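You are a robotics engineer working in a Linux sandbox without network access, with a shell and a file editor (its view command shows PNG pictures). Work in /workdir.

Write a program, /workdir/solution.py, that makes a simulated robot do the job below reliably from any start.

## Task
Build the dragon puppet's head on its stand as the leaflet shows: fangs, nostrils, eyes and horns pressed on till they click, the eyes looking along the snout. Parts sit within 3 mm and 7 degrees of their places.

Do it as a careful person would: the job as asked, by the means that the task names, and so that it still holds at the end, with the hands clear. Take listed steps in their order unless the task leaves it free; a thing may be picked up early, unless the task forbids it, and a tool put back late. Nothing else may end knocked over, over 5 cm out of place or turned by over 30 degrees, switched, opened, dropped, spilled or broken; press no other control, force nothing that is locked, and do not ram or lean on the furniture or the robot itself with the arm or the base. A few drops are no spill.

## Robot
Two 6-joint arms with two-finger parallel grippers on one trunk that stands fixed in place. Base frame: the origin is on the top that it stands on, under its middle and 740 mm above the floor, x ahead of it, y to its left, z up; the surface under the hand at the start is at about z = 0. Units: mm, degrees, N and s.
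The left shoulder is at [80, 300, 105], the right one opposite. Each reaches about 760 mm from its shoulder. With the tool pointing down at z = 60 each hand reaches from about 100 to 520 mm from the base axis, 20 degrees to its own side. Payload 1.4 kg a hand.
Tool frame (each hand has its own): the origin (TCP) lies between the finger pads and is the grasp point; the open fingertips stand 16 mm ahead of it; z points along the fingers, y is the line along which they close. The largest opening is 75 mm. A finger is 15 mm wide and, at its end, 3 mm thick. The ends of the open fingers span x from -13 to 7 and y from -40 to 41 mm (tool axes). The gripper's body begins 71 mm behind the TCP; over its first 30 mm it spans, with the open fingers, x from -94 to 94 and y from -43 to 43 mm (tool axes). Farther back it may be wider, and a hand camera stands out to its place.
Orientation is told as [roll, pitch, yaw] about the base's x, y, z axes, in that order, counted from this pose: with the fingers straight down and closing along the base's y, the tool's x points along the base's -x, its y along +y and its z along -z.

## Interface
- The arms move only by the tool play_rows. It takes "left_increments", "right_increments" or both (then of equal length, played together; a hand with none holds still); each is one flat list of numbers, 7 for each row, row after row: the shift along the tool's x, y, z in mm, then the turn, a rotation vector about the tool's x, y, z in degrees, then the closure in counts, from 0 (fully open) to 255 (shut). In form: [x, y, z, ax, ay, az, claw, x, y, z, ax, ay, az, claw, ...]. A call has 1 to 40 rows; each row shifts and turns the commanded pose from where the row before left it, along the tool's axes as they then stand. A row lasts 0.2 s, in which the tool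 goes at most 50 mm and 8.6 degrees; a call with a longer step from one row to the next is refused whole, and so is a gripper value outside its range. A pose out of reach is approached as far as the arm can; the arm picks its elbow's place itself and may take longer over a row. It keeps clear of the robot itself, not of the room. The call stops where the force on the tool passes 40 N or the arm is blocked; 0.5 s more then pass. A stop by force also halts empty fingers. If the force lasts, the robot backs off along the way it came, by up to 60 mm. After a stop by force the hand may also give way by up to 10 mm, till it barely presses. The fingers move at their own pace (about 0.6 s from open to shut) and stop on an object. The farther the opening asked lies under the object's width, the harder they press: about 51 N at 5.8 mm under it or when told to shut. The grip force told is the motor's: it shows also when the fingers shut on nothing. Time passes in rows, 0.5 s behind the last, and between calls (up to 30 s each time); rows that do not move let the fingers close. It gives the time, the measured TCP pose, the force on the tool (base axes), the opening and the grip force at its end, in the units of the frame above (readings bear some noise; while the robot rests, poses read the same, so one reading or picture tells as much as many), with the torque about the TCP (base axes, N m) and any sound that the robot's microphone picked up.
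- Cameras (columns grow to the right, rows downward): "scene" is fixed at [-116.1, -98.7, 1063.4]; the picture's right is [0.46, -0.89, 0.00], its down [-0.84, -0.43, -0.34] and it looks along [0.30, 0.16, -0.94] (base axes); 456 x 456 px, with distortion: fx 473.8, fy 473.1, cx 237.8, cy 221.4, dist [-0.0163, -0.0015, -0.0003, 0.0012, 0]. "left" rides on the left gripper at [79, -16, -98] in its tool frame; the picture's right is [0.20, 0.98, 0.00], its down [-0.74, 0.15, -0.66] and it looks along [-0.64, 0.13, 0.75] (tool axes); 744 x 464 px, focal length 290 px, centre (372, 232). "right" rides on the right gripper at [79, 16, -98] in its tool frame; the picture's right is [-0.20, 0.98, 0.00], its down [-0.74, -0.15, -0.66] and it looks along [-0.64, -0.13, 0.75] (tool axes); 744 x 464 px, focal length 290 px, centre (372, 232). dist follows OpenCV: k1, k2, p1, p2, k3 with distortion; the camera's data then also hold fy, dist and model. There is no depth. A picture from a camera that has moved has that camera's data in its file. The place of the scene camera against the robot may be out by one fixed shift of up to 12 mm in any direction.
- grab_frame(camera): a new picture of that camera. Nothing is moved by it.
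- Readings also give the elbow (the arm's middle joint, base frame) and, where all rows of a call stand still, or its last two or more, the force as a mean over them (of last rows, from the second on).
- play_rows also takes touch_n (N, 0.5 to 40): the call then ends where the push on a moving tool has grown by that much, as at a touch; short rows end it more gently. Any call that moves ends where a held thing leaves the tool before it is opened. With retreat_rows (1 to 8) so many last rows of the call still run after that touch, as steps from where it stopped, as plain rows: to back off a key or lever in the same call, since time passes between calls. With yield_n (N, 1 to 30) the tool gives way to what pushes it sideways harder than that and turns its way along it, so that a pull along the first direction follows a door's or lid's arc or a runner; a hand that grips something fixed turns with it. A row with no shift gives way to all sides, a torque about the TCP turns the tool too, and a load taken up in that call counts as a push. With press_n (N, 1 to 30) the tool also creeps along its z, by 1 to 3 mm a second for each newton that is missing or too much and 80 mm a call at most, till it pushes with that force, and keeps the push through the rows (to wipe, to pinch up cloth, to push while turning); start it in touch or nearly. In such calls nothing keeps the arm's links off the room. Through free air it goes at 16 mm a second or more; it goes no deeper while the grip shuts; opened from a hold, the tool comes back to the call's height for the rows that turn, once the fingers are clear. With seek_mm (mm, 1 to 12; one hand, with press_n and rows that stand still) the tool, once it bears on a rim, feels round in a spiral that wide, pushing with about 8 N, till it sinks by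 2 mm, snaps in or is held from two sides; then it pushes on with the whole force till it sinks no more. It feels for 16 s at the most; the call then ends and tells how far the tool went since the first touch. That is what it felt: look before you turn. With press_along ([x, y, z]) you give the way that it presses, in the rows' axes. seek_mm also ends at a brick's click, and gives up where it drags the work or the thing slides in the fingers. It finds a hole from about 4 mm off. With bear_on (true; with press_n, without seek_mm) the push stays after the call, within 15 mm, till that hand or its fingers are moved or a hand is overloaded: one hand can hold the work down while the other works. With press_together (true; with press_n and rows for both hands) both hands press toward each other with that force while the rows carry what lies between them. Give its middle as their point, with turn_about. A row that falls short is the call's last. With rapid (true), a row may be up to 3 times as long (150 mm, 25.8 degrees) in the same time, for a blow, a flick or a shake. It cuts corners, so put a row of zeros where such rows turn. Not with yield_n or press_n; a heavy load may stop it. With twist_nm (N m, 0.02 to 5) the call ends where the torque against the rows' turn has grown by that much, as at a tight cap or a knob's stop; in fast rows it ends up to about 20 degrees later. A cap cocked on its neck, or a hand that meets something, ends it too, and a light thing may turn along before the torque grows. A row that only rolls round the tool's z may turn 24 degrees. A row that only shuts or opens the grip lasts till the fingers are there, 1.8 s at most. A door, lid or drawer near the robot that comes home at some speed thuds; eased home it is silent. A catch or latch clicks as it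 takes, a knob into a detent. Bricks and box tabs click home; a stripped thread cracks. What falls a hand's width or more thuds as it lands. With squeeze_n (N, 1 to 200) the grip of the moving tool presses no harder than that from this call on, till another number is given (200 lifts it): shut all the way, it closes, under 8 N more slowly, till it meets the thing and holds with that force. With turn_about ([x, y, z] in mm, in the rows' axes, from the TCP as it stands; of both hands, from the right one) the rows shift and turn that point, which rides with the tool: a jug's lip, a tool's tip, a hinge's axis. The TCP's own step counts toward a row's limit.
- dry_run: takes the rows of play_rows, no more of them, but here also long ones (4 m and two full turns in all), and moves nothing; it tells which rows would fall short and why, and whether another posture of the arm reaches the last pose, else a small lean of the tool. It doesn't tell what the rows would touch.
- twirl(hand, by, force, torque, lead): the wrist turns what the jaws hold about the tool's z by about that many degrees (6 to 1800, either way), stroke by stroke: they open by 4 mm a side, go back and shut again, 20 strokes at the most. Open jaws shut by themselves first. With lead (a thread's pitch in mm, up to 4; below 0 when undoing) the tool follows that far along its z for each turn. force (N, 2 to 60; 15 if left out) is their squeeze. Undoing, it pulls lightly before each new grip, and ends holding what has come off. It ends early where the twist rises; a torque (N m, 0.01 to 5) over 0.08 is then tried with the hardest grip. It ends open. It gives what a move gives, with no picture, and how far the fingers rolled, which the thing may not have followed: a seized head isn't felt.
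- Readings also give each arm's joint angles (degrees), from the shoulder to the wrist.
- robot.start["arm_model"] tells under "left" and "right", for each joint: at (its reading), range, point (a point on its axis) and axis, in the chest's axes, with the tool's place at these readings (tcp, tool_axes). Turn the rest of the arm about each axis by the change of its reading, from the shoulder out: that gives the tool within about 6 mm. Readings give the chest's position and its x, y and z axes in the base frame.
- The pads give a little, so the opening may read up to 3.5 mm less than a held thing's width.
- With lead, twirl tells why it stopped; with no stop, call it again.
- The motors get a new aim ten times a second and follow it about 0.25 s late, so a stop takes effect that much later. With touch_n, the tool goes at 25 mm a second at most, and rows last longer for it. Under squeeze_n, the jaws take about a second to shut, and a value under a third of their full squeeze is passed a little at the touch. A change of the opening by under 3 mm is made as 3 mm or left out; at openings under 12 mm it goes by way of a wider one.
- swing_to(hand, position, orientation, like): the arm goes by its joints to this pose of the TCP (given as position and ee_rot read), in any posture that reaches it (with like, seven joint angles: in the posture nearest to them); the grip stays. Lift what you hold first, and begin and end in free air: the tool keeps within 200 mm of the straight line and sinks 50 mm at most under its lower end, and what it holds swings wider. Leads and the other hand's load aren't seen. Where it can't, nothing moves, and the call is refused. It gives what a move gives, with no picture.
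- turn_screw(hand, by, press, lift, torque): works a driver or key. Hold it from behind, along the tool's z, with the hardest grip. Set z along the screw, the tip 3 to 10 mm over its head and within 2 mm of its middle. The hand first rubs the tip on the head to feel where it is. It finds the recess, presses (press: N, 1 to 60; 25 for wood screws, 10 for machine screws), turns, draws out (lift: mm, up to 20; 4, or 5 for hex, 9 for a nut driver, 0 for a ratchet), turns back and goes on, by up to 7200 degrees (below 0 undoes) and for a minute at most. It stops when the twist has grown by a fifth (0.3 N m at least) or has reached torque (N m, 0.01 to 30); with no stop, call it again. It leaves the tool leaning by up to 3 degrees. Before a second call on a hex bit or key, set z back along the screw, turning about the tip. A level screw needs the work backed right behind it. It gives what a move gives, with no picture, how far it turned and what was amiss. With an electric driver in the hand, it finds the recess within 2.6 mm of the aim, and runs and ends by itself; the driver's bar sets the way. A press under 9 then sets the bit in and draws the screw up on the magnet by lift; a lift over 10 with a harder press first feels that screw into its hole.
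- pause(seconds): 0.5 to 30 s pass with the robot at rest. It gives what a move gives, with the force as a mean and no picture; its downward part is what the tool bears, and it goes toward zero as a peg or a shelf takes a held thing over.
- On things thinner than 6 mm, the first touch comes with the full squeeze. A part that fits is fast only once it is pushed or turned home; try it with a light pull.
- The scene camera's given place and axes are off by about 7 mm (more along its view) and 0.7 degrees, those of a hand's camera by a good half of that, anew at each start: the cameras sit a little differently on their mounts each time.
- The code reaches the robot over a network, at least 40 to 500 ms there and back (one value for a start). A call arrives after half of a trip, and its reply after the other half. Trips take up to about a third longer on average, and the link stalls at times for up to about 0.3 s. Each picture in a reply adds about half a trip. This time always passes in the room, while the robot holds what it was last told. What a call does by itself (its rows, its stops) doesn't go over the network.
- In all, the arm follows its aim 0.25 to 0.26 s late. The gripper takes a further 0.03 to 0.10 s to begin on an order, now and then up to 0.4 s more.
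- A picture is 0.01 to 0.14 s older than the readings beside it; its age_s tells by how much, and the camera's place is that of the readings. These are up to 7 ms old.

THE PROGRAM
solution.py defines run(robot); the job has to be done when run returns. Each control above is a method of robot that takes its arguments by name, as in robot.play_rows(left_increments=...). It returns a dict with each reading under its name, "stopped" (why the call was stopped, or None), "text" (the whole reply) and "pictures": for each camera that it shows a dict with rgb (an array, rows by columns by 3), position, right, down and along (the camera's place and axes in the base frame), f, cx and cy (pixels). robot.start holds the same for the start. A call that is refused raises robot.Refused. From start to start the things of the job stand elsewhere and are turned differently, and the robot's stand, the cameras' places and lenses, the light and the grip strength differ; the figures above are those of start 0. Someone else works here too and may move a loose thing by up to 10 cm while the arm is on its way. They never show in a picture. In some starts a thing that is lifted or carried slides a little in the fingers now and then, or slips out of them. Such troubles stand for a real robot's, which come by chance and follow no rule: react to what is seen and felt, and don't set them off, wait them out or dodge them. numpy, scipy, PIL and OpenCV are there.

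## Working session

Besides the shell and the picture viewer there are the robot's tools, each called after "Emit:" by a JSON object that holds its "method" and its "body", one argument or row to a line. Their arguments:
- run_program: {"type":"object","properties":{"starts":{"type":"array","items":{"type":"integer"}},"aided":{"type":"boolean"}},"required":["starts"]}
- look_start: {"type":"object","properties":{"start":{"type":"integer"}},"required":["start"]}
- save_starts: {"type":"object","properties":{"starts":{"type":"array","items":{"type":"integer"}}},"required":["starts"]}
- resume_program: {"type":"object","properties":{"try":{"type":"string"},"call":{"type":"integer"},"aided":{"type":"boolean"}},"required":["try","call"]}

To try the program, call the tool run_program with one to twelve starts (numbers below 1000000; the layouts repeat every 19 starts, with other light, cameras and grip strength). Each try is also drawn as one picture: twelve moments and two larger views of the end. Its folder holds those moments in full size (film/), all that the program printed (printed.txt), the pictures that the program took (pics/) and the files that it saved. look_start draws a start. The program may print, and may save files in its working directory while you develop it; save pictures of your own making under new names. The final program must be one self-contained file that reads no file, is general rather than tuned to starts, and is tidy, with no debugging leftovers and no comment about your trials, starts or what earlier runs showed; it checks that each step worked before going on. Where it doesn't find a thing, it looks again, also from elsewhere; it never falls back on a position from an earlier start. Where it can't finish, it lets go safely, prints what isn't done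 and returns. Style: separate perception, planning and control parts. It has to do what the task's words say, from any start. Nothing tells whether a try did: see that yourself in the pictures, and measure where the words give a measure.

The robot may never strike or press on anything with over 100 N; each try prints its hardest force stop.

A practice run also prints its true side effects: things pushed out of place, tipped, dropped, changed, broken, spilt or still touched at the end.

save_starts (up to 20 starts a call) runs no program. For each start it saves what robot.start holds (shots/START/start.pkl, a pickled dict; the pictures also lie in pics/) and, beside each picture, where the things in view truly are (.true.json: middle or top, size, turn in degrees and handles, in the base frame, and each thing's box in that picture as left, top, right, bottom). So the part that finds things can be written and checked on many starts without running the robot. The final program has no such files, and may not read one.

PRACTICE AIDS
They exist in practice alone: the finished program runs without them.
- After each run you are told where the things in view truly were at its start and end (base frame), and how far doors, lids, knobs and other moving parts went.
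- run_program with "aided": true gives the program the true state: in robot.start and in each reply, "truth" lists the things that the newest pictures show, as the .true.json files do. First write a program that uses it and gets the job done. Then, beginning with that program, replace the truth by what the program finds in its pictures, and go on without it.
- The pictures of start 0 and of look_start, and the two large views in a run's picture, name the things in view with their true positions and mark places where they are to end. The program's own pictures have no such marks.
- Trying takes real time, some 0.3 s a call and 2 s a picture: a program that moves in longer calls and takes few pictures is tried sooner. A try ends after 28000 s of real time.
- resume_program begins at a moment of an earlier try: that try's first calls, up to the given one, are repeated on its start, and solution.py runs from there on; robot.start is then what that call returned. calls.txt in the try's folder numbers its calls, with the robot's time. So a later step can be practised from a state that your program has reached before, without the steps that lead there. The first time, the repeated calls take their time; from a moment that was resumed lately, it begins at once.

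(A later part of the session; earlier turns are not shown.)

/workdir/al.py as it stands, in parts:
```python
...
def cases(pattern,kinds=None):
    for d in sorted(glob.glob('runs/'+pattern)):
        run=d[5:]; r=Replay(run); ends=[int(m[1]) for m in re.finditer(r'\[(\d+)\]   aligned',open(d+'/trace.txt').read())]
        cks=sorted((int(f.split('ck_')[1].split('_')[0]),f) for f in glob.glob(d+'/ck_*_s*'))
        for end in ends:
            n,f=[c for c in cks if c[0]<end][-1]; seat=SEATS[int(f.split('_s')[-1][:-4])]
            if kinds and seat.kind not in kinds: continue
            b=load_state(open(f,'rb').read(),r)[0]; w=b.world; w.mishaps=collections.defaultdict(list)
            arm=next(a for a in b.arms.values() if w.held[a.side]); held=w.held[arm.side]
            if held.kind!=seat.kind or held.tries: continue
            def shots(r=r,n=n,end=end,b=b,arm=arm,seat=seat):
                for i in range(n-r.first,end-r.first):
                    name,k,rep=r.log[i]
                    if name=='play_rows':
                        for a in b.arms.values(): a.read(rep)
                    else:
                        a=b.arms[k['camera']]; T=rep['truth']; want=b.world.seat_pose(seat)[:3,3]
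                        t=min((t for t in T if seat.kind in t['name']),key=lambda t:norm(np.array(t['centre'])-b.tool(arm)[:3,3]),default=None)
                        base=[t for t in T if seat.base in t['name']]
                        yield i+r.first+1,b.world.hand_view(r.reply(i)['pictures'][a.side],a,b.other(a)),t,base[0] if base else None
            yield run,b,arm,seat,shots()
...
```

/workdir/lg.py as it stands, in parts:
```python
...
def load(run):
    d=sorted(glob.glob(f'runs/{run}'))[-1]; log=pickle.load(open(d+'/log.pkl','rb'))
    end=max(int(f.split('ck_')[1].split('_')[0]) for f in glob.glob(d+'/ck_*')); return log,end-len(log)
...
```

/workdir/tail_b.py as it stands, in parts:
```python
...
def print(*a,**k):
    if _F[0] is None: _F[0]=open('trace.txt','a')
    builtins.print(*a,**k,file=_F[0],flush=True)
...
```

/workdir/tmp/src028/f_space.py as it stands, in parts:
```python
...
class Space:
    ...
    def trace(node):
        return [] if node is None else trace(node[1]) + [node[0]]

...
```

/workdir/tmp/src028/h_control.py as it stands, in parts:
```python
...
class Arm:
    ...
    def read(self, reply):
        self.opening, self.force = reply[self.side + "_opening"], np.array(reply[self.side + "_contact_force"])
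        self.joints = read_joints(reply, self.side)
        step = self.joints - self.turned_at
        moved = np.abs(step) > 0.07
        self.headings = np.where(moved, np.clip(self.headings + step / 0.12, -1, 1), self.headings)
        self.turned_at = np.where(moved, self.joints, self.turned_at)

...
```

```bash
cd /workdir && cat seg.py && tail -n 60 runs/030_start1/trace.txt | cut -c1-220
```

```text
"seg.py RUN kind [n] : the trace of one kind's steps"
import sys,re
L=open(f'runs/{sys.argv[1]}/trace.txt').read().split('\n'); k=sys.argv[2]; on=False
for l in L:
    m=re.match(r'\[\d+\] ([a-z]+) (left|right) ',l)
    if m: on=m[1]==k
    if on and not l.startswith('REVIEW'): print(re.sub(r' +',' ',l).replace('[ ','[').replace('. ',' ').replace('.]',']')[:125])
[457] EVENT None stopped in row 4 (right hand): the arm was blocked; the commanded pose is now the measured one
[457] AFRESH right
Trying anew: the right arm was stopped: stopped in row 4 (right hand): the arm was blocked; the commanded pose is now the measured one.
[461] fang left seat 10.6 lean 9 9 w 12.0 26.0 at [381.  41.  82.] to [381.  41.  82.]
[462] AFRESH right
[479]   pressed [-1.  -2.3 -1.7] [-0.7  0.1 -0.1] F [-1.  1. -1.] 
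     l9@102.4 l12@101.7 l16@101.0 l22@100.2 l25@97.9 l27@92.6 l31@90.8 l1@101.6
CHECK fang 0.65 [ 0.   0.1 -0.   0.2 -0.1  0.2] 0.3 [ 0.2 -0.2  0.1 -0.8 -0.4 -0. ]
[484] fang right seat 10.9 lean 32 32 w 12.0 21.0 at [381.  41.  83.] to [381.  41.  82.]
[501] EVENT None stopped in row 7 (right hand): the arm was blocked; the commanded pose is now the measured one
[501] AFRESH right
Trying anew: the right arm was stopped: stopped in row 7 (right hand): the arm was blocked; the commanded pose is now the measured one.
[505] fang left seat 12.4 lean 55 55 w 12.0 26.0 at [381.  41.  82.] to [381.  41.  82.]
[506] AFRESH right
[521] EVENT None stopped in row 12 (left hand): the arm was blocked; the commanded pose is now the measured one
[521] AFRESH left
Trying anew: the left arm was stopped: stopped in row 12 (left hand): the arm was blocked; the commanded pose is now the measured one.
[525] fang right seat 12.8 lean 55 55 w 12.0 26.0 at [381.  41.  82.] to [381.  41.  82.]
[526] AFRESH left
[546] EVENT None stopped in row 11 (right hand): the arm was blocked; the commanded pose is now the measured one
[546] AFRESH right
Trying anew: the right arm was stopped: stopped in row 11 (right hand): the arm was blocked; the commanded pose is now the measured one.
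[550] fang left seat 13.4 lean 9 9 w 12.0 26.0 at [381.  41.  82.] to [381.  41.  82.]
[551] AFRESH right
[576]   pressed [-0.9 -2.9 -1.4] [-0.8 -0.2  0.1] F [-1.  0. -0.] 
     l8@103.9 l11@102.9 l16@102.0 l21@101.5 l25@98.5 l29@94.0 l32@92.6 l1@103.4
CHECK fang 0.62 [-0.1  0.6 -0.2  0.1 -0.2 -0. ] 0.3 [ 0.1 -0.1 -0.  -1.  -0.5  0.2]
[581] fang right seat 14.2 lean 17 17 w 12.0 26.0 at [381.  41.  83.] to [381.  41.  83.]
[606] EVENT None stopped in row 4 (right hand): the arm was blocked (hand on something outside); the commanded pose is now the measured one
[606] AFRESH right
Trying anew: the right arm was stopped: stopped in row 4 (right hand): the arm was blocked (hand on something outside); the commanded pose is now the measured one.
[610] fang left seat 15.4 lean 7 7 w 12.0 26.0 at [381.  41.  83.] to [381.  41.  83.]
[635]   pressed [-1.5 -1.8 -1.1] [-0.7 -0.5 -0.5] F [ 1. -1. -1.] 
     l8@101.2 l12@100.5 l18@99.4 l23@98.6 l25@96.4 l27@92.0 l33@90.2 l1@101.2
CHECK fang 0.63 [-0.1  0.1 -0.1  0.2 -0.2 -0.1] 0.3 [ 0.2 -0.3  0.3 -0.9 -1.   0.1]
[640] fang left seat 15.9 lean 55 55 w 12.0 26.0 at [382.  41.  83.] to [382.  41.  83.]
[641] AFRESH right
[659] EVENT None stopped in row 10 (left hand): the arm was blocked (hand on something outside); the commanded pose is now the measured one
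[659] AFRESH left
Trying anew: the left arm was stopped: stopped in row 10 (left hand): the arm was blocked (hand on something outside); the commanded pose is now the measured one.
[663] fang right seat 16.3 lean 55 55 w 12.0 26.0 at [382.  41.  83.] to [382.  41.  83.]
[664] AFRESH left
[677] EVENT None stopped in row 12 (right hand): the arm was blocked; the commanded pose is now the measured one
[677] AFRESH right
Trying anew: the right arm was stopped: stopped in row 12 (right hand): the arm was blocked; the commanded pose is now the measured one.
[681] fang right seat 17.6 lean 17 17 w 12.0 26.0 at [382.  41.  83.] to [382.  41.  83.]
[684] AFRESH right
[700] EVENT None stopped in row 5 (right hand): the arm was blocked; the commanded pose is now the measured one
[700] AFRESH right
Trying anew: the right arm was stopped: stopped in row 5 (right hand): the arm was blocked; the commanded pose is now the measured one.
[704] fang left seat 17.9 lean 7 7 w 12.0 26.0 at [382.  41.  83.] to [382.  41.  83.]
[705] AFRESH right
[728]   pressed [-1.6 -2.6 -0.6] [-0.4  0.4  0. ] F [-1.  0.  1.] 
     l7@102.7 l11@101.8 l17@101.1 l21@100.3 l25@98.1 l29@92.9 l33@91.9 l2@102.9
CHECK fang 0.62 [-0.6  0.  -0.   0.3 -0.4 -0.3] 0.7 [ 0.3 -0.2 -0.  -1.5 -0.5  0.2]
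[733] fang left seat 19.0 lean 32 32 w 12.0 21.0 at [381.  40.  83.] to [381.  40.  83.]
[755]   pressed [-1.2 -2.5 -1.2] [-0.3 -0.   0. ] F [ 1. -0.  1.] 
     l8@101.3 l12@100.1 l17@98.7 l22@95.6 l26@91.1 l30@89.4 l34@87.8 l1@101.9
CHECK fang 0.26 [ 0.3  0.5 -0.   0.1 -0.5  0.2] 0.6 [ 0.8 -0.1  0.1 -1.1  0.3  0.1]
cpu 124 calls 761
```

```bash
cd /workdir && cat src/h_control.py src/i_job.py
```

```text
# ======================================================================
# Control
# ======================================================================

STICTION = np.array([0.07, 0.13, 0.13, 0.1, 0.1, 0.1])


class Rig:
    """The robot, with the newest readings of both arms and all that it has heard."""

    def __init__(self, robot):
        self.robot, self.sounds = robot, []
        self.arms = {side: Arm(self, side, robot.start) for side in SIDES}

    def ask(self, control, **arguments):
        try:
            return getattr(self.robot, control)(**arguments)
        except self.robot.Refused as refusal:
            raise Trouble(f"{control} was refused: {refusal}") from refusal

    def call(self, control, **arguments):
        reply = self.ask(control, **arguments)
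        for arm in self.arms.values():
            arm.read(reply)
        self.sounds += [reply["heard"]] if reply.get("heard") else []
        return reply

    def picture(self, camera):
        return self.ask("grab_frame", camera=camera)["pictures"][camera]


class Friction:
    """How far each joint stays behind its aim: by a droop and, against the way that it moves, by stiction."""

    def __init__(self):
        self.state = np.c_[np.zeros(6), STICTION]
        self.covariance = np.tile(np.diag([0.6, 0.04]) ** 2, (6, 1, 1))

    def lag(self, ways):
        return self.state[:, 0] + ways * self.state[:, 1]

    def doubt(self, spread):
        self.covariance += np.diag([spread, 0.01]) ** 2

    def learn(self, ways, lags):
        rows = np.c_[np.abs(ways), ways]
        spread = (self.covariance * rows[:, None]).sum(-1)
        gain = spread / ((rows * spread).sum(1) + (STICTION * 0.8) ** 2)[:, None]
        self.state += gain * (lags - self.lag(ways))[:, None]
        self.state = np.clip(self.state, [-2.5, 0.02], [2.5, 0.8])
        self.covariance -= gain[:, :, None] * spread[:, None]


def ways_of(steps, least):
    return np.sign(steps) * (np.abs(steps) > least)


class Arm:
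    """One arm, driven by its joint angles. aim is where the motors were last told to go."""

    def __init__(self, rig, side, start):
        self.rig, self.side = rig, side
        self.turned_at, self.headings, self.claw = read_joints(start, side), np.zeros(6), 0.0
        self.idle_forces = collections.deque([5.0] * 3, 41)
        self.read(start)
        self.start_afresh()

    def start_afresh(self):
        self.aim, self.friction = self.joints.copy(), Friction()

    def read(self, reply):
        self.opening, self.force = reply[self.side + "_opening"], np.array(reply[self.side + "_contact_force"])
        self.joints = read_joints(reply, self.side)
        step = self.joints - self.turned_at
        moved = np.abs(step) > 0.07
        self.headings = np.where(moved, np.clip(self.headings + step / 0.12, -1, 1), self.headings)
        self.turned_at = np.where(moved, self.joints, self.turned_at)

    def strain(self):
        """By how much (N) the force on the tool passes what the joints' friction explains."""
        return norm(self.force) - 2.8 - 1.5 * np.median(self.idle_forces)

    def short_of(self, joints):
        """How far (mm, degrees) the tool is from where other joint angles would put it."""
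        return np.array(gap(*forward(self.side, np.array([self.joints, joints]))[0]))

    def increments(self, aims):
        """The argument with the rows that take the arm's aim through some more."""
        tools = forward(self.side, np.vstack([self.aim, aims]))[0]
        steps = np.linalg.inv(tools[:-1]) @ tools[1:]
        rows = np.c_[steps[:, :3, 3], turn_vector(steps), np.full(len(steps), self.claw)]
        return {self.side + "_increments": rows.ravel().tolist()}

    def may_go(self, joints):
        """Whether the robot would let the arm go straight to a posture."""
        return "fall short" not in self.rig.ask("dry_run", **self.increments(joints + self.friction.lag(0.0)))["text"]

    def play(self, aims, rest=0):
        """Sends one row for each aim, then rows at rest. A stop leaves the aim about where the arm is."""
        aims = np.clip(np.vstack([aims] + [aims[-1]] * rest), JOINT_LOW - [0, 0, 12, 0, 6, 0], JOINT_HIGH + [0, 0, 0, 0, 6, 0])
        for first in range(0, len(aims), 40):
            reply = self.rig.call("play_rows", **self.increments(aims[first:first + 40]))
            self.aim = aims[first:first + 40][-1]
            if reply["stopped"]:
                for arm in self.rig.arms.values():
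                    if arm is self or arm.side in reply["stopped"]:
                        arm.start_afresh()
                raise Blocked(f"the {self.side} arm was stopped: {reply['stopped']}")
            if "out of reach" in reply["text"]:
                self.start_afresh()
                raise OutOfReach(f"a pose is out of the {self.side} arm's reach")

    def paced(self, start, end, step, easing=0.0):
        """Aims from start to end, at most step (mm) apart and closer near the ends."""
        fine = between(start, end, 2.0)
        tools = forward(self.side, fine)[0]
        relative = np.linalg.inv(tools[:-1]) @ tools[1:]
        length = np.max([norm(relative[:, :3, 3]), norm(turn_vector(relative)) * 5.5,
                         stretch(fine[:-1], fine[1:]) * 0.6], 0) + 1e-9
        along = np.cumsum(length) - length / 2
        pace = np.minimum(step, 4 + easing * np.minimum(along, along[-1] - along)) if easing else step
        clock = np.r_[0, np.cumsum(length / pace)]
        shares = np.interp(np.linspace(0, clock[-1], math.ceil(clock[-1]) + 1)[1:], clock, np.linspace(0, 1, len(fine)))
        return start + (end - start) * shares[:, None]

    def arrive(self, path, ways, doubt):
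        """Ends a move through free air: learns how the joints lag, or backs off if the arm has met something."""
        self.idle_forces.append(norm(self.force))
        if self.strain() > (1.5 if self.short_of(path[-1])[0] > 3.5 else 5.0):
            trail = np.vstack([between(a, b, 6.0) for a, b in zip(path, path[1:])])
            back = trail[max(np.argmin(stretch(trail, self.joints)) - 4, 0)]
            self.play(self.paced(self.aim, back + self.friction.lag(0.0), 10.0), rest=2)
            raise Blocked(f"the {self.side} arm has met something")
        self.friction.doubt(doubt)
        if self.strain() < 0:
            self.friction.learn(ways, self.aim - self.joints)
            # Short rows that the robot cuts to keep clear of itself go untold, and leave the true aim behind.
            if (self.short_of(self.aim) > [10.5, 1.6]).any():
                self.start_afresh()

    def follow(self, path, step=42.0):
        """Goes along the corners of a path of the joints and comes to rest."""
        ways = ways_of(np.diff(path, axis=0), 0.4)
        corners = [self.aim] + [joints + self.friction.lag(way) for joints, way in zip(path[1:], ways)]
        self.play(np.vstack([self.paced(a, b, step, 0.7) for a, b in zip(corners, corners[1:])]), rest=2)
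        self.headings = np.where(ways[-1] != 0, ways[-1], self.headings)
        self.arrive(path, ways[-1], 0.3)

    def glide(self, path, free=True):
        """Goes through closely spaced postures, making up for friction. Unless it is free, it may touch things."""
        start = anchor = self.joints
        ways, aims = np.zeros(6), []
        for joints in path:
            moving = np.abs(joints - anchor) > 0.03
            ways, anchor = np.where(moving, np.sign(joints - anchor), ways), np.where(moving, joints, anchor)
            aims.append(joints + self.friction.lag(ways))
        self.play(np.vstack([self.paced(self.aim, aims[0], 10.0), *aims[1:]]), rest=3)
        if free:
            self.arrive([start, *path], ways, 0.04 + 0.002 * stretch(start, path[-1]))

    def settle(self, joints, within):
        """Corrects till the tool is within so many mm of where these joints put it."""
        for _ in range(3):
            now, goal = forward(self.side, np.array([self.joints, joints]))[0]
            if self.strain() > 0 or norm((goal - now)[:3, 3] * [1, 1, 0.5]) < within and gap(now, goal)[1] < 0.3 + within:
                return
            self.glide(between(self.joints, joints, 3.0)[1:])
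        if self.strain() < 0 and (self.short_of(joints) > [4.5, 2.0]).any():
            self.start_afresh()
            raise OutOfReach(f"the {self.side} arm is held back")

    def push(self, joints, beyond):
        """Aims beyond a posture, so that the soft joints push."""
        self.play(self.paced(self.aim, joints + beyond + self.friction.lag(np.tanh(beyond / 0.3)), 4.0), rest=2)

    def relax(self, joints):
        self.push(joints, np.zeros(6))

    def holds(self, width):
        return max(width - 4.5, 1.0) < self.opening < width + 2.0

    def grip(self, opening):
        self.claw = float(np.clip(255 * (1 - opening / FULL_OPENING), 0, 255))
        self.play(self.aim[None], rest=2)


# ======================================================================
# Control: moves that go by what the cameras see
# ======================================================================

def folded(heading):
    """The joint angles of an arm that is folded up and turned outward by some degrees."""
    return np.array([-heading, -15.0, 70.0, 70.0, 90.0, 0.0])


class Hands:
    """Both arms at work in the world."""

    def __init__(self, robot):
        self.rig, self.world = Rig(robot), World(robot.start)
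        self.arms = self.rig.arms

    def other(self, arm):
        return self.arms[OTHER[arm.side]]

    def space(self, arm, without=()):
        return self.world.space(arm.side, self.other(arm), without)

    def tool(self, arm):
        return self.world.tool(arm).pose()

    def look(self, arm):
        return self.world.hand_view(self.rig.picture(arm.side), arm, self.other(arm))

    def load(self, arm):
        held = self.world.held[arm.side]
        return load_balls(SHAPES[held.kind], held.in_hand()) if held else NO_LOAD

    @contextlib.contextmanager
    def attempt(self, arm, tool):
        """Remembers a tool pose if what is tried at it goes wrong, so that another is chosen next."""
        try:
            yield
        except Trouble:
            self.world.mishaps[arm.side].append(tool)
            raise

    def travel(self, arm, goal, room=ROOMY):
        for more in (0, 8, 14):
            with contextlib.suppress(OutOfReach):
                return arm.follow(high_path(self.space(arm), arm.joints, goal, arm.opening, self.load(arm), room + more))
        raise NoWay(f"the {arm.side} arm does not get there")

    def travel_to(self, arm, tool):
        self.travel(arm, self.world.errors[arm.side].joints_for(tool))

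    def glide(self, arm, corners, within=None, step=3.0):
        """Takes the tool in straight lines through some poses. In free air it can settle within so many mm."""
        corners = [self.tool(arm)] + corners
        path = self.world.tool(arm).readings_for(np.array([
            blend(a, b, share) for a, b in zip(corners, corners[1:])
            for share in np.linspace(0, 1, int(max(gap(a, b)[0], 3 * gap(a, b)[1]) / step) + 2)[1:]]))
        arm.glide(path, free=within is not None)
        if within:
            arm.settle(path[-1], within)

    def park(self, arm, room=ROOMY):
        """Folds an arm up, turned as far outward as there is room for."""
        options = np.array([folded(heading) for heading in range(50, -1, -10)])
        if stretch(options, arm.joints).min() > 20:
            gaps = self.space(arm).clearance(options, arm.opening, self.load(arm))
            self.travel(arm, options[np.argmax(np.minimum(gaps, 24))], room)

    def disentangle(self):
        """Parks both arms, whichever can go first. One that finds no way edges into more room."""
        for arm in 2 * list(self.arms.values()):
            try:
                self.park(arm)
            except Trouble:
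                with contextlib.suppress(Trouble):
                    arm.follow([arm.joints, way_out(self.space(arm), arm.joints, arm.opening, self.load(arm))])

    def tour(self, stops, room=ROOMY):
        """Takes a picture at each of the postures that can be got to, one arm after the other."""
        views = []
        for side, arm in self.arms.items():
            left = [joints for whose, joints in stops if whose == side]
            if left:
                self.park(self.other(arm), room)
            while left:
                with contextlib.suppress(NoWay, Blocked):
                    self.travel(arm, left.pop(int(np.argmin(stretch(np.array(left), arm.joints)))), room)
                    views.append(self.look(arm))
        if not views:
            raise Trouble("no place to look from")
        return views

    def study(self, arm, body, count, views):
        """More views of a body, from where they tell most."""
        self.park(self.other(arm))
        postures = telling_views(self.space(arm), arm.opening, body, [], self.world.things(), count, views)
        return self.tour([(arm.side, joints) for joints in postures])

    def back_out(self, arm, opening):
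        """Opens the fingers and draws them back."""
        arm.grip(opening)
        self.world.held[arm.side] = None
        arm.friction.doubt(0.5)
        self.glide(arm, [self.tool(arm) @ pose(None, -STANDOFF * Z)])

    def let_go(self, arm):
        arm.relax(arm.joints)
        self.back_out(arm, self.world.held[arm.side].grip.openings)

    def close_on(self, arm, body, start, grip, views):
        """Takes hold of a part as if its pose were start, looking again on the way there."""
        world, as_if = self.world, inverse(body.pose()) @ start

        def tool_at(back):
            return shifted(body.pose() @ as_if, max(world.settling(body), -0.5) * Z) @ grip.tools @ pose(None, -back * Z)

        arm.grip(grip.openings)
        backs = STANDOFF + np.arange(0, 50, 8)
        postures = world.errors[arm.side].joints_for(np.array([tool_at(back) for back in backs]))
        room = np.minimum(self.space(arm).clearance(postures, arm.opening), 7)
        best = np.argmax(np.where(reachable(postures, 1), room, -np.inf))
        self.travel(arm, postures[best])
        try:
            for stages, within in (((backs[best], 12), 1.0), ((12, 0), 0.5), ((0,), 0.4)):
                views = views + [self.look(arm)]
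                found = world.fit(views, [body])
                if not body.seat and gone(found, views[-1], body):
                    raise Trouble(f"the {body.kind} is no longer there")
                if len(stages) > 1 or gap(self.tool(arm), tool_at(0))[0] > 0.7:
                    self.glide(arm, [tool_at(back) for back in stages], within)
            in_hand = inverse(self.tool(arm)) @ body.pose() @ as_if
            arm.grip(0)
            if not arm.holds(grip.widths):
                raise Trouble(f"the {body.kind} is not in the grip")
        except Trouble:
            self.back_out(arm, grip.openings)
            raise
        world.take(arm.side, body, Held(body.kind, in_hand, grip))
< truncated lines 326-457 >
...    return views

    def approach(self):
        """Brings the part over its seat, and the other hand's camera to where it sees both."""
        hands, world = self.hands, self.world
        hands.travel_to(self.arm, self.tool_at(self.seat.depth + APPROACH))
        self.views = self.look(self.arm)
        world.fit(self.views, [self.base], WIDE_SEARCH, loads=False)
        for _ in range(3):
            hands.observe(self.helper, self.views[0].loads[0], [self.base], self.views, self.tool_at(-5))
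            self.views += self.look(self.helper)
            if world.find_load(self.arm.side, self.views, [self.base])[-1] > 0.12:
                return

    def align(self):
        """Brings the part just over its seat, watched by both hands' cameras."""
        if self.height() < self.seat.depth + HOVER:
            self.withdraw()
        for _ in range(4):
            self.hands.glide(self.arm, [self.tool_at(self.seat.depth + HOVER)], 0.45)
            self.world.fit(self.views + self.look(self.arm, self.helper), [self.base], (4, 2.5, 2))
            if norm(self.offset()[:2, 3]) < 0.7 and norm(turn_vector(self.offset())) < 1.2:
                break

    def has_room(self):
        """Whether the hand can go down with the part, as that now lies in it."""
        joints = self.world.errors[self.arm.side].joints_for(self.tool_at(2.0))
        return reachable(joints, -1) and self.hands.space(self.arm).clearance(joints, self.arm.opening)[0] > -1.5

    def wiggle(self, height):
        """Rubs the part round about on what it has caught on."""
        turns = np.linspace(0, 4, 33)
        spiral = level(np.c_[np.cos(2 * math.pi * turns), np.sin(2 * math.pi * turns)] * (1 + 0.8 * turns[:, None]), 0.0)
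        self.hands.glide(self.arm, [self.tool_at(height, aside) for aside in [*spiral, 0 * Z]])

    def lower(self):
        """Lowers the part into its seat as far as it goes with a light push."""
        caught_at = np.inf
        while True:
            before = min(self.height(), self.seat.depth)
            aim = before - 6 if before > 7.5 else -2
            self.hands.glide(self.arm, [self.tool_at(aim)], step=2)
            if self.height() > max(before - 2, 3.2):
                if self.height() > caught_at - 2:
                    return
                caught_at = self.height()
                self.wiggle(caught_at - 5)
            elif aim == -2:
                return

    def withdraw(self):
        self.hands.glide(self.arm, [self.tool_at(self.seat.depth + APPROACH, self.offset()[:3, 3] * [1, 1, 0])])

    def measure(self):
        """Looks how far the part has got, and searches for it between the fingers if it does not show well."""
        self.views = self.look(self.arm, self.helper)
        found = self.world.fit(self.views, [self.base], (4, 2.5, 2))
        if not self.engaged() or agreement([o for o in found if o.body in o.view.loads]) < 0.15:
            self.world.find_load(self.arm.side, self.views, [self.base])

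    def insert(self):
        """Gets the part onto its pegs or into its hole, looking after each try how far it has got."""
        try:
            for _ in range(3):
                if self.height() > self.seat.depth - 1.5 or norm(self.offset()[:2, 3]) > 3.5:
                    self.align()
                if not self.has_room():
                    raise Trouble(f"there is no room for the hand with the {self.seat.kind}")
                self.lower()
                self.measure()
                if self.engaged():
                    return
            raise Trouble(f"the {self.seat.kind} does not go in")
        except Trouble:
            self.withdraw()
            raise

    def work_in(self):
        """Gets a pin's tip into the last of its holes. A hard push from the side would shift the stand."""
        for _ in range(3):
            if self.height() > 1.2:
                self.wiggle(self.height() - 5)
                self.measure()

    def press(self):
        """Presses the part home, harder and harder, while the other hand keeps the head from tipping."""
        hands, place, to_go = self.hands, self.place(), max(self.height(), 0)
        with contextlib.ExitStack() as stack:
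            spots = self.world.holding_spots(self.seat)
            with contextlib.suppress(() if self.seat.clicks else NoWay):
                if len(spots):
                    stack.enter_context(hands.bearing_on(self.helper, self.base, spots, -Z, HOLD_DOWN))
            point = apply(hands.tool(self.arm) @ self.held.in_hand(), self.held.pivot)
            push = stack.enter_context(hands.pushing(self.arm, point, -place[:3, 2], min(to_go, 4.0)))
            for force in (7, 12, 17, 22, 27, 31, 34) if self.seat.clicks else (6, 10, 14, 18):
                sunk = push(force) - to_go
                if self.clicked() or sunk > (3 + 0.7 * force if self.seat.clicks else 0.25 * force):
                    break


# ======================================================================
# The job
# ======================================================================

class Builder(Hands):
    """Puts the head together, step by step."""

    def sweep(self, cells, distances, times, most, obstacles=()):
        """Views that show each of the cells several times."""
        for arm in self.arms.values():
            self.park(arm, 22)
        spaces = {side: self.space(arm) for side, arm in self.arms.items()}
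        return self.tour(covering_views(spaces, cells.reshape(-1, 3), distances, times, most, 26, obstacles), 22)

    def comb(self, cells, distances, times, most):
        """Looks for the missing parts among the cells that a function gives for a spacing."""
        world = self.world
        world.search(self.sweep(world.open_cells(cells(25)), distances, times, most, world.things()), cells(4))

    def survey(self):
        world = self.world
        try:
            world.place_mat([world.scene_view(self.rig.robot.start["pictures"]["scene"])])
        except Trouble:
            for arm in self.arms.values():
                self.travel(arm, folded(0))
            world.place_mat([world.scene_view(self.rig.picture("scene")), *map(self.look, self.arms.values())])
        world.take_in(self.sweep(world.cells(-250, 190, -540, 541, 35), (230, 330), 4, 22))
        if world.missing():
            self.comb(world.on_table, (190, 300), 3, 24)

    def seek(self, kind):
        """Looks for a kind where a part was last seen or lost, and then on the head, the table and the stand's foot."""
        world = self.world
        while world.trails and not world.lying(kind):
            self.comb(functools.partial(world.round_about, world.trails.pop()), (170, 260), 4, 7)
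        for distances in ((190, 300), (160, 240), (220, 330)):
            if world.built and not world.lying(kind):
                self.comb(functools.partial(world.over_stand, 200.0), (140, 220), 4, 6)
            if not world.lying(kind):
                self.comb(world.on_table, distances, 3, 28)
            if world.built and not world.lying(kind):
                self.comb(functools.partial(world.over_stand, 24.0), (140, 220), 4, 6)
            if not world.lying(kind):
                world.mirages.clear()
        if not world.lying(kind):
            raise NotFound(f"no {kind} is in sight")

    def inspect(self, arm, body):
        """Looks at a loose part from near by. Gives the part as found anew, and the views."""
        views = []
        for count in (3, 2, 2):
            views += self.study(arm, body, count, views)
            body = self.world.review(body, views)
            if body.sure:
                break
        return body, views

    def fetch(self, seat):
        """Picks up a part for a seat."""
        world = self.world
        self.seek(seat.kind)
        cost, side, body = min(((*CarryPlanner(world, seat, body).outlook(), body) for body in world.lying(seat.kind)),
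                               key=lambda option: option[0])
        body, views = self.inspect(self.arms[side], body)
        if body.kind != seat.kind:
            return
        planner = CarryPlanner(world, seat, body)
        try:
            carry = planner.plan()
        except NoGrip:
            return self.nudge(body, *planner.plan_nudge())
        arm = self.arms[carry.side]
        body.frame = loose_body(body.kind, body.pose(), 5.0, 3.0).frame
        self.park(self.other(arm))
        with self.attempt(arm, carry.start @ carry.grip.tools):
            self.close_on(arm, body, carry.start, carry.grip, views)
        world.held[arm.side].carry = carry
        self.glide(arm, [shifted(self.tool(arm), 22 * Z)])
        arm.friction.doubt(0.5)

    def deliver(self, arm, seat):
        """Takes the held part to its seat, or to where it can be gripped better."""
        world, held = self.world, self.world.held[arm.side]
        before = held.in_hand()
        world.find_load(arm.side, [self.look(arm)], [])
        if not held.carry or (np.array(gap(before, held.in_hand())) > 4).any():
            held.carry = CarryPlanner(world, seat, side=arm.side).plan()
        carry, held.carry, held.tries = held.carry, None, held.tries + 1
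        self.park(self.other(arm))
        with self.attempt(arm, carry.goal @ inverse(held.in_hand())):
            if carry.to == "ground":
                return self.set_down(arm, carry.goal)
            if carry.to == "hand":
                return self.hand_over(arm, carry.goal, carry.onward)
            fitting = Fitting(self, arm, seat, carry.goal)
            fitting.approach()
            fitting.insert()
        self.finish(fitting, leverage(world.tool(arm).chain(), fitting.place()) < 0.55)

    def regrip(self, body):
        """Takes hold of a part that sits on its seat, to press it home."""
        world, seat = self.world, body.seat
        carry = CarryPlanner(world, seat, body).plan_press()
        arm = self.arms[carry.side]
        body.frame = loose_body(body.kind, carry.start, 1.0, 1.5).frame
        self.park(self.other(arm))
        try:
            with self.attempt(arm, carry.start @ carry.grip.tools):
                self.close_on(arm, body, carry.start, carry.grip, [])
        except Trouble:
            self.verify(arm, body)
            raise
        self.finish(Fitting(self, arm, seat, carry.goal), True)

    def finish(self, fitting, suited):
        """Presses a part home if it needs that and the grip is suited, lets go of it and looks how it sits."""
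        world, seat, arm = self.world, fitting.seat, fitting.arm
        try:
            if fitting.height() > 8:
                fitting.lower()
            if seat.kind == "pin":
                fitting.work_in()
            elif suited and fitting.engaged() and (not fitting.clicked() if seat.clicks else fitting.height() > 1.2):
                world.mishaps[arm.side].append(self.tool(arm))
                fitting.press()
        finally:
            body = world.set_on(seat)
            self.let_go(arm)
            body.home = fitting.clicked()
        if not world.check(body, [self.look(arm), self.look(fitting.helper)]) and not body.home:
            self.verify(arm, body)

    def verify(self, arm, body):
        """Looks closely at a part on the head. If it is not there, it is wanted again."""
        views = []
        for _ in range(2):
            body.frame = self.world.seated(body.seat, 1.0, 1.0)
            views += self.study(arm, body, 2, views)
            if self.world.check(body, views):
                return
        self.world.forget(body)

    def relocate(self):
        """Finds the stand anew if the head has shown off its place."""
        if self.world.head_astray():
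            self.world.refit_stand(self.sweep(self.world.over_stand(60.0, 25), (190, 280), 3, 6))

    def advance(self, seat):
        """Does the next thing that a seat needs."""
        self.notice_losses()
        holders = [arm for arm in self.arms.values() if self.world.held[arm.side]]
        if holders:
            return self.deliver(holders[0], seat)
        self.relocate()
        if self.world.on_seat(seat):
            self.regrip(self.world.on_seat(seat))
        else:
            self.fetch(seat)

    def notice_losses(self):
        for side, arm in self.arms.items():
            held = self.world.held[side]
            if held and not arm.holds(held.grip.widths):
                self.world.lose(side, self.tool(arm)[:3, 3])
                arm.grip(held.grip.openings)

    def comes_off(self, step, *arguments):
        """Runs a step and tells whether it came off. Arms that have jammed each other are sorted out."""
        try:
            step(*arguments)
        except NotFound:
            raise
        except Trouble as trouble:
            print(f"Trying anew: {trouble}.")
            if isinstance(trouble, (NoWay, OutOfReach)):
                self.disentangle()
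            return False
        return True

    def mount(self, seat):
        self.world.mishaps.clear()
        for _ in range(24):
            self.comes_off(self.advance, seat)
            if self.world.done(seat):
                return
        raise Trouble(f"the {seat.kind} is not in place")

    def review_head(self):
        """Looks at the head from all round, and closely at parts that may have left their places."""
        world = self.world
        views = self.sweep(np.array([body.centre() for body in world.built]), (150, 230), 3, 6)
        for body in world.doubtful(views):
            if not (world.check(body, views) and body.home):
                self.verify(min(self.arms.values(), key=lambda arm: norm(arm_base(arm.side) - body.centre())), body)

    def leave(self):
        """Puts down what the hands still hold and takes them clear of the work."""
        for arm in self.arms.values():
            held = self.world.held[arm.side]
            for _ in range(3):
                with contextlib.suppress(Trouble):
                    self.notice_losses()
                    if self.world.held[arm.side]:
                        seat = next(seat for seat in SEATS if seat.kind == held.kind)
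                        self.set_down(arm, CarryPlanner(self.world, seat, side=arm.side).plan_release().goal)
                    self.park(arm)
                    break
        self.disentangle()

    def undone(self):
        return [seat for seat in SEATS if not self.world.done(seat)]

    def build(self):
        self.survey()
        for _ in range(4):
            for seat in self.undone():
                self.mount(seat)
            if self.comes_off(self.review_head) and not self.undone():
                return


def run(robot):
    builder = Builder(robot)
    try:
        builder.build()
    except Trouble as trouble:
        print(f"Giving up: {trouble}.")
    builder.leave()
    undone = ", ".join(seat.kind for seat in builder.undone())
    print(f"Not done: {undone}." if undone else "The head is built.")
```

```bash
cd /workdir && sed -n 138,275p src/i_job.py
```

```text
            raise
        world.take(arm.side, body, Held(body.kind, in_hand, grip))

    def set_down(self, arm, goal):
        """Puts the held part on the mat or the table."""
        world, held = self.world, self.world.held[arm.side]

        def tool_at(height):
            return shifted(goal, height * Z) @ inverse(held.in_hand())

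        self.travel_to(arm, tool_at(20))
        world.fit([self.look(arm)], [])
        self.glide(arm, [tool_at(5)], 1.0)
        self.glide(arm, [tool_at(-2.5)], step=1.5)
        world.loose.append(loose_body(held.kind, fallen(held.kind, self.tool(arm) @ held.in_hand())))
        self.let_go(arm)

    def nudge(self, body, side, tool, shift):
        """Sweeps a part along with shut fingers."""
        arm, on_part = self.arms[side], inverse(body.pose()) @ tool
        self.park(self.other(arm))
        arm.grip(0)
        self.travel_to(arm, shifted(tool, STANDOFF * Z))
        body.frame = Frame(body.pose(), Unknown([0.01] * 3 + [2.0] * 3))
        try:
            for height in (8, 0):
                self.world.fit([self.look(arm)], [body])
                self.glide(arm, [shifted(body.pose() @ on_part, height * Z)], 0.6)
            self.glide(arm, [shifted(body.pose() @ on_part, shift)], step=1.5)
            body.frame = loose_body(body.kind, shifted(body.pose(), 0.9 * shift)).frame
        finally:
            self.glide(arm, [shifted(self.tool(arm), STANDOFF * Z)])

    def observe(self, helper, part, anchors, views, onward):
        """Takes the free hand's camera to where it tells most about the part in the other hand.

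        That hand has to stay free to go on to the tool pose onward.
        """
        world, arm, space = self.world, self.other(helper), self.space(helper)
        later = ToolFrame(world.errors[arm.side], world.errors[arm.side].joints_for(onward), 0.0)
        space = Space(space.errors, space.bodies + arm_bodies(later, arm.opening))
        around = world.things() + arm_bodies(world.tool(arm), arm.opening) + [part]
        for joints in telling_views(space, helper.opening, part, anchors, around, 4, views, 28):
            with contextlib.suppress(NoWay):
                self.travel(helper, joints)
                if arm.may_go(later.joints):
                    return
        if not arm.may_go(later.joints):
            raise OutOfReach(f"the {arm.side} arm cannot go on")

    def hand_over(self, arm, goal, grip):
        """Holds a part out for the other hand, which takes it in the given grip."""
        world, taker = self.world, self.other(arm)
        self.travel_to(arm, goal @ inverse(world.held[arm.side].in_hand()))
        views = [self.look(arm)]
        part = views[0].loads[0]
        self.observe(taker, part, [], views, self.tool(arm))
        views.append(self.look(taker))
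        world.find_load(arm.side, views, [])
        self.close_on(taker, part, part.pose(), grip, views)
        self.let_go(arm)

    @contextlib.contextmanager
    def pushing(self, arm, point, way, to_go=0.0):
        """Gives a function that sets how hard the arm pushes at a point along a way, and tells how far that has gone.

        Afterwards the arm is at ease, to_go farther along the way than it was.
        """
        start = self.tool(arm)
        on_tool, at_ease = apply(inverse(start), point), self.world.tool(arm).readings_for(shifted(start, to_go * way)[None])[0]

        def push(force):
            arm.push(arm.joints, pushing_aims(self.world.tool(arm).chain(), apply(self.tool(arm), on_tool), force * way))
            return (apply(self.tool(arm), on_tool) - point) @ way

        try:
            yield push
        finally:
            arm.relax(at_ease)

    @contextlib.contextmanager
    def bearing_on(self, arm, base, spots, way, force):
        """Pushes on one of some spots of a base with shut fingers. Spots and way are told in its axes."""
        way = base.pose()[:3, :3] @ way
        tool, spot = plan_poke(self.space(arm), apply(base.pose(), spots), way, force)
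        with self.attempt(arm, tool):
            tool, spot = inverse(base.pose()) @ tool, apply(inverse(base.pose()), spot)
            arm.grip(0)
            self.travel_to(arm, shifted(base.pose() @ tool, -STANDOFF * way))
            self.world.fit([self.look(arm)], [base])
            try:
                self.glide(arm, [shifted(base.pose() @ tool, -4 * way)], 1.0)
                self.glide(arm, [shifted(base.pose() @ tool, 2 * way)], step=2)
                with self.pushing(arm, apply(base.pose(), spot), way) as push:
                    push(force)
                    yield
            finally:
                self.glide(arm, [shifted(self.tool(arm), -STANDOFF * way)])


class Fitting:
    """The putting of a held part into its seat. Its goal is one of the poses in which it is at home there."""

    def __init__(self, hands, arm, seat, goal):
        self.hands, self.world, self.arm, self.seat = hands, hands.world, arm, seat
        self.helper, self.base, self.held = hands.other(arm), hands.world.base(seat), hands.world.held[arm.side]
        self.symmetry, self.views = inverse(goal) @ self.place(), []
        hands.rig.sounds.clear()

    def place(self):
        return self.world.seat_pose(self.seat)

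    def tool_at(self, height, aside=0 * Z):
        return self.place() @ pose(None, height * Z + aside) @ inverse(self.held.in_hand() @ self.symmetry)

    def offset(self):
        """The part's pose as told from its seat."""
        return inverse(self.place()) @ self.hands.tool(self.arm) @ self.held.in_hand() @ self.symmetry

    def height(self):
        return self.offset()[2, 3]

    def clicked(self):
        return "snap" in self.hands.rig.sounds

    def engaged(self):
        """Whether the part is so far in that it stays when it is let go."""
        return self.clicked() or -3.5 < self.height() < min(self.seat.depth - 1.5, 8) and norm(self.offset()[:2, 3]) < 3.5

    def look(self, *arms):
        views = [self.hands.look(arm) for arm in arms]
        for view in views:
            view.focus = self.world.focus_on(self.seat)
        return views

    def approach(self):
        """Brings the part over its seat, and the other hand's camera to where it sees both."""
        hands, world = self.hands, self.world
```

```bash
cd /workdir && cat > seg.py <<'E'
"seg.py RUN lo hi : the trace between two calls"
import sys,re
L=open(f'runs/{sys.argv[1]}/trace.txt').read().split('\n'); lo,hi=int(sys.argv[2]),int(sys.argv[3]); n=0
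for l in L:
    m=re.match(r'\[(\d+)\]',l)
    if m: n=int(m[1])
    if lo<=n<=hi and not l.startswith('REVIEW') and not l.startswith('Trying anew: the right arm was st') and not l.startswith('Trying anew: the left arm was st'):
        print(re.sub(r' +',' ',l).replace('[ ','[').replace('. ',' ').replace('.]',']').replace('; the commanded pose is now the measured one','')[:135])
E
python3 seg.py 030_start1 130 460
```

```text
[141] aligned [-0.4 0.1 10.7] [-0.1 0.3 0.1] F [-0 -0 0] 
[143] lowered [0.1 -0.3 0.2] [-0.1 0.1 0.1] F [1 0 3] 
[145] inserted [-0.5 -0.3 0.5] [0.7 0.3 -0.2] F [1 0 3] 
CHECK tongue 0.6 [1.9 0 -0.1 -0.4 -0.2 0.5] 0.9 [0.4 -0.2 0.1 -0.6 -0.8 0.4]
[158] fang right ground 7.4 lean 16 48 w 12.0 21.0 at [279 -62 15] to [240 72 12]
[185] fang left seat 2.6 lean 9 9 w 12.0 26.0 at [240 74 9] to [382 41 83]
[209] found [0.57 0.08] [-0 0 0 0.5 -0.1 -0.1]
[212] found [0.6 0.13 0.31] [-0 0.1 -0 0.3 -0 0.2]
[236] aligned [1.7 -1.3 8.1] [-0.2 0 0.1] F [0 -0 -1] 
[239] wiggled [0.1 0.4 1.5] [-0.3 0 -0 ] F [-1 0 -0] 
[240] lowered [0.4 0.1 1 ] [-0.6 0.2 0.1] F [1 -0 4] 
[242] inserted [-0.2 1.1 1.3] [-0.3 0.2 -0.1] F [1 -0 4] 
[246] AFRESH left
[248] EVENT None stopped in row 1 (left hand): the force on the tool passed its limit at 40 N (the readings are from after the stop)
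[248] AFRESH left
[248] LOST left [381 41 99]
[249] fang right seat 4.2 lean 18 18 w 12.0 26.0 at [381 41 82] to [381 41 82]
[271] EVENT None stopped in row 7 (right hand): the arm was blocked
[271] AFRESH right
[275] fang left seat 5.1 lean 9 9 w 12.0 26.0 at [381 41 82] to [381 41 82]
[276] AFRESH right
[298] pressed [-0.8 -1.9 -1.2] [-0.6 0.9 0.2] F [2 -1 1] 
 l7@102.5 l12@101.8 l18@100.8 l21@100.4 l26@98.1 l28@93.4 l32@92.0 l2@102.9
CHECK fang 0.68 [-0.4 0.2 -0 0.2 -0.1 0.3] 0.4 [0.2 -0.3 0.2 -0.7 -0.6 0.1]
[303] fang right seat 6.0 lean 17 17 w 12.0 26.0 at [381 41 83] to [381 41 83]
[327] EVENT None stopped in row 5 (right hand): the arm was blocked
[327] AFRESH right
[331] fang left seat 6.9 lean 32 32 w 12.0 21.0 at [381 41 83] to [381 41 83]
[332] AFRESH right
[351] pressed [-0.3 -1.8 -2.2] [-0 0 -0.5] F [0 1 0] 
 l7@101.0 l13@99.9 l17@99.0 l21@96.4 l25@91.2 l29@90.0 l33@88.6 l1@101.0
CHECK fang 0.27 [0.1 -0 -0 0.3 -0.4 -0 ] 0.5 [1.1 0.2 -0.3 -0.7 0.4 0.3]
[356] fang right seat 8.1 lean 54 54 w 12.0 26.0 at [381 41 82] to [381 41 82]
[377] EVENT None stopped in row 11 (right hand): the arm was blocked (hand on something outside)
[377] AFRESH right
[381] fang left seat 8.4 lean 8 8 w 12.0 26.0 at [381 41 82] to [381 41 82]
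[382] AFRESH right
[401] pressed [-0.6 -2.3 -0.6] [-1 -0.2 -0.1] F [1 -0 0] 
 l7@102.5 l13@102.1 l17@101.2 l22@100.3 l26@98.1 l29@93.7 l33@92.4 l1@103.1
CHECK fang 0.6 [-0.3 0.1 -0 0 -0.1 0.2] 0.3 [0.1 -0.2 0.1 -0.8 -0.7 0 ]
[406] fang left seat 9.2 lean 55 55 w 12.0 26.0 at [381 41 83] to [381 41 82]
[428] EVENT None stopped in row 12 (left hand): the arm was blocked
[428] AFRESH left
[432] fang right seat 9.6 lean 17 17 w 12.0 26.0 at [381 41 82] to [381 41 82]
[433] AFRESH left
[457] EVENT None stopped in row 4 (right hand): the arm was blocked
[457] AFRESH right
```

```bash
cd /workdir && cat lg.py | head -20; python3 lg.py 030_start1 236 252 fang jaw | cut -c1-250; python3 - <<'E'
import pickle
L=pickle.load(open('runs/030_start1/log.pkl','rb'))
import numpy as np
np.set_printoptions(suppress=True,precision=2,linewidth=200)
for i in range(242,249):
    n,k,d=L[i]
    print(i+1,n,{a:(np.array(b).reshape(-1,7) if 'incre' in a else b) for a,b in k.items()}, d.get('heard'), d['left_position'] if 'left_position' in d else '')
E
```

```text
"lg.py RUN lo hi [kind] : calls of a logged try; with a kind, that kind's truth as it changes"
import sys,glob,pickle,numpy as np
np.set_printoptions(suppress=True,linewidth=190,precision=1)
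def load(run):
    d=sorted(glob.glob(f'runs/{run}'))[-1]; log=pickle.load(open(d+'/log.pkl','rb'))
    end=max(int(f.split('ck_')[1].split('_')[0]) for f in glob.glob(d+'/ck_*')); return log,end-len(log)
if __name__=='__main__':
    log,first=load(sys.argv[1]); lo,hi=int(sys.argv[2]),int(sys.argv[3]); kinds=sys.argv[4:]; last={}
    for i,(name,k,r) in enumerate(log,first+1):
        if not lo<=i<=hi: continue
        if kinds:
            T=r.get('truth') or []; T=T['things'] if isinstance(T,dict) else T
            for kind in kinds:
                s=' '.join(f"{np.array(t['centre'])}y{t.get('yaw',t.get('turn'))}t{t.get('tilt')}" for t in T if kind in t['name'])
                if s and s!=last.get(kind): print(i,kind,s); last[kind]=s
        elif name=='grab_frame': print(i,'pic',k['camera'][0])
        elif name=='dry_run': print(i,'dry',r['text'][:110])
        else:
            key=[a for a in k if 'incr' in a][0]; s=key.split('_')[0]; rows=np.array(k[key]).reshape(-1,7)
            print(i,s[0],len(rows),f"{np.linalg.norm(rows[:,:3],axis=1).sum():.0f}mm",np.array(r[s+'_position']),'o',r[s+'_opening'],'F',np.array(r[s+'_contact_force']).round(),r.get('heard') or '',(r['stopped'] or '')[:60],'REACH' if 'out of reach' in r['text'] else '')
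236 fang [388.  44.  99.]y6.0t0 [255. -61.  15.]y-7.0t90 [234. 195.  15.]y72.0t90 [192. -68.   8.]y-120.0t70
236 jaw [370. -13.  83.]y-90.0t0
237 fang [388.  44.  97.]y6.0t0 [255. -61.  15.]y-7.0t90 [234. 195.  15.]y72.0t90 [192. -68.   8.]y-120.0t70
238 fang [386.  42.  93.]y6.0t0 [255. -61.  15.]y-7.0t90 [234. 195.  15.]y72.0t90 [192. -68.   8.]y-119.0t70
240 fang [386.  42.  92.]y6.0t0 [255. -61.  15.]y-7.0t90 [234. 195.  15.]y72.0t90 [192. -68.   8.]y-119.0t70
243 fang [386.  42.  92.]y6.0t1 [255. -61.  15.]y-7.0t90 [234. 195.  15.]y72.0t90 [192. -68.   8.]y-119.0t70
244 fang [387.  42.  92.]y6.0t1 [255. -61.  15.]y-7.0t90 [234. 195.  15.]y72.0t90 [192. -68.   8.]y-119.0t70
244 jaw [371. -13.  84.]y-90.0t3
245 fang [387.  43.  91.]y6.0t0 [255. -61.  15.]y-7.0t90 [234. 195.  15.]y72.0t90 [192. -68.   8.]y-119.0t70
245 jaw [370. -13.  83.]y-90.0t1
248 fang [386.  43.  91.]y6.0t0 [255. -61.  15.]y-7.0t90 [234. 195.  15.]y72.0t90 [192. -68.   8.]y-119.0t70
248 jaw [370. -13.  83.]y-90.0t0
243 play_rows {'left_increments': array([[  1.05,   0.92,   3.08,  -0.45,   0.27,   0.03, 255.  ],
       [  1.06,   0.91,   3.07,  -0.45,   0.27,   0.03, 255.  ],
       [  1.07,   0.91,   3.07,  -0.45,   0.27,   0.03, 255.  ],
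       [  1.07,   0.91,   3.07,  -0.45,   0.27,   0.03, 255.  ],
       [  1.08,   0.9 ,   3.07,  -0.45,   0.27,   0.03, 255.  ],
       [  0.  ,  -0.  ,   0.  ,  -0.  ,   0.  ,   0.  , 255.  ],
       [  0.  ,  -0.  ,   0.  ,  -0.  ,   0.  ,   0.  , 255.  ]])} None [386.1, 40.9, 104.6]
244 play_rows {'left_increments': array([[  1.04,   0.92,   3.45,  -0.4 ,   0.31,   0.03, 255.  ],
       [  1.05,   0.92,   3.45,  -0.4 ,   0.31,   0.03, 255.  ],
       [  1.06,   0.92,   3.44,  -0.4 ,   0.31,   0.04, 255.  ],
       [  1.07,   0.92,   3.44,  -0.4 ,   0.31,   0.04, 255.  ],
       [  0.  ,   0.  ,   0.  ,   0.  ,  -0.  ,  -0.  , 255.  ],
       [  0.  ,   0.  ,   0.  ,   0.  ,  -0.  ,  -0.  , 255.  ]])} None [386.6, 40.3, 103.2]
245 play_rows {'left_increments': array([[  1.09,   0.59,   3.59,  -0.42,   0.33,   0.08, 255.  ],
       [  1.1 ,   0.59,   3.59,  -0.42,   0.33,   0.08, 255.  ],
       [  1.11,   0.59,   3.59,  -0.42,   0.32,   0.08, 255.  ],
       [  1.12,   0.58,   3.59,  -0.42,   0.32,   0.08, 255.  ],
       [ -0.  ,   0.  ,   0.  ,  -0.  ,   0.  ,  -0.  , 255.  ],
       [ -0.  ,   0.  ,   0.  ,  -0.  ,   0.  ,  -0.  , 255.  ]])} snap [385.6, 40.5, 101.9]
246 play_rows {'left_increments': array([[ -1.14,  -0.78,  -3.67,   0.45,  -0.37,  -0.07, 255.  ],
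       [ -1.13,  -0.79,  -3.67,   0.45,  -0.37,  -0.06, 255.  ],
       [ -1.13,  -0.79,  -3.67,   0.45,  -0.37,  -0.06, 255.  ],
       [ -1.12,  -0.79,  -3.67,   0.45,  -0.37,  -0.06, 255.  ],
       [ -1.11,  -0.8 ,  -3.68,   0.45,  -0.37,  -0.06, 255.  ],
       [ -1.11,  -0.8 ,  -3.68,   0.45,  -0.37,  -0.06, 255.  ],
       [ -1.1 ,  -0.8 ,  -3.68,   0.45,  -0.37,  -0.06, 255.  ],
       [ -1.09,  -0.81,  -3.68,   0.45,  -0.37,  -0.06, 255.  ],
       [ -1.09,  -0.81,  -3.68,   0.45,  -0.37,  -0.05, 255.  ],
       [ -1.08,  -0.82,  -3.68,   0.44,  -0.37,  -0.05, 255.  ],
       [ -1.07,  -0.82,  -3.68,   0.44,  -0.37,  -0.05, 255.  ],
       [ -1.07,  -0.82,  -3.68,   0.44,  -0.37,  -0.05, 255.  ],
       [ -1.06,  -0.83,  -3.68,   0.44,  -0.37,  -0.05, 255.  ],
       [  0.  ,  -0.  ,   0.  ,  -0.  ,   0.  ,   0.  , 255.  ],
       [  0.  ,  -0.  ,   0.  ,  -0.  ,   0.  ,   0.  , 255.  ]])} None [385.9, 40.7, 102.7]
247 play_rows {'left_increments': array([[ -0.,  -0.,  -0.,  -0.,  -0.,  -0., 255.],
       [ -0.,  -0.,  -0.,  -0.,  -0.,  -0., 255.],
       [ -0.,  -0.,  -0.,  -0.,  -0.,  -0., 255.]])} None [385.8, 40.6, 102.6]
248 play_rows {'left_increments': array([[ -0. ,  -0. ,  -0. ,  -0. ,  -0. ,  -0. , 166.6],
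       [ -0. ,  -0. ,  -0. ,  -0. ,  -0. ,  -0. , 166.6],
       [ -0. ,  -0. ,  -0. ,  -0. ,  -0. ,  -0. , 166.6]])} None [385.6, 41.0, 102.1]
249 play_rows {'left_increments': array([[  0. ,   0. ,   0. ,   0. ,  -0. ,  -0. , 166.6],
       [  0. ,   0. ,   0. ,   0. ,  -0. ,  -0. , 166.6],
       [  0. ,   0. ,   0. ,   0. ,  -0. ,  -0. , 166.6]])} None [385.6, 41.0, 102.0]
```

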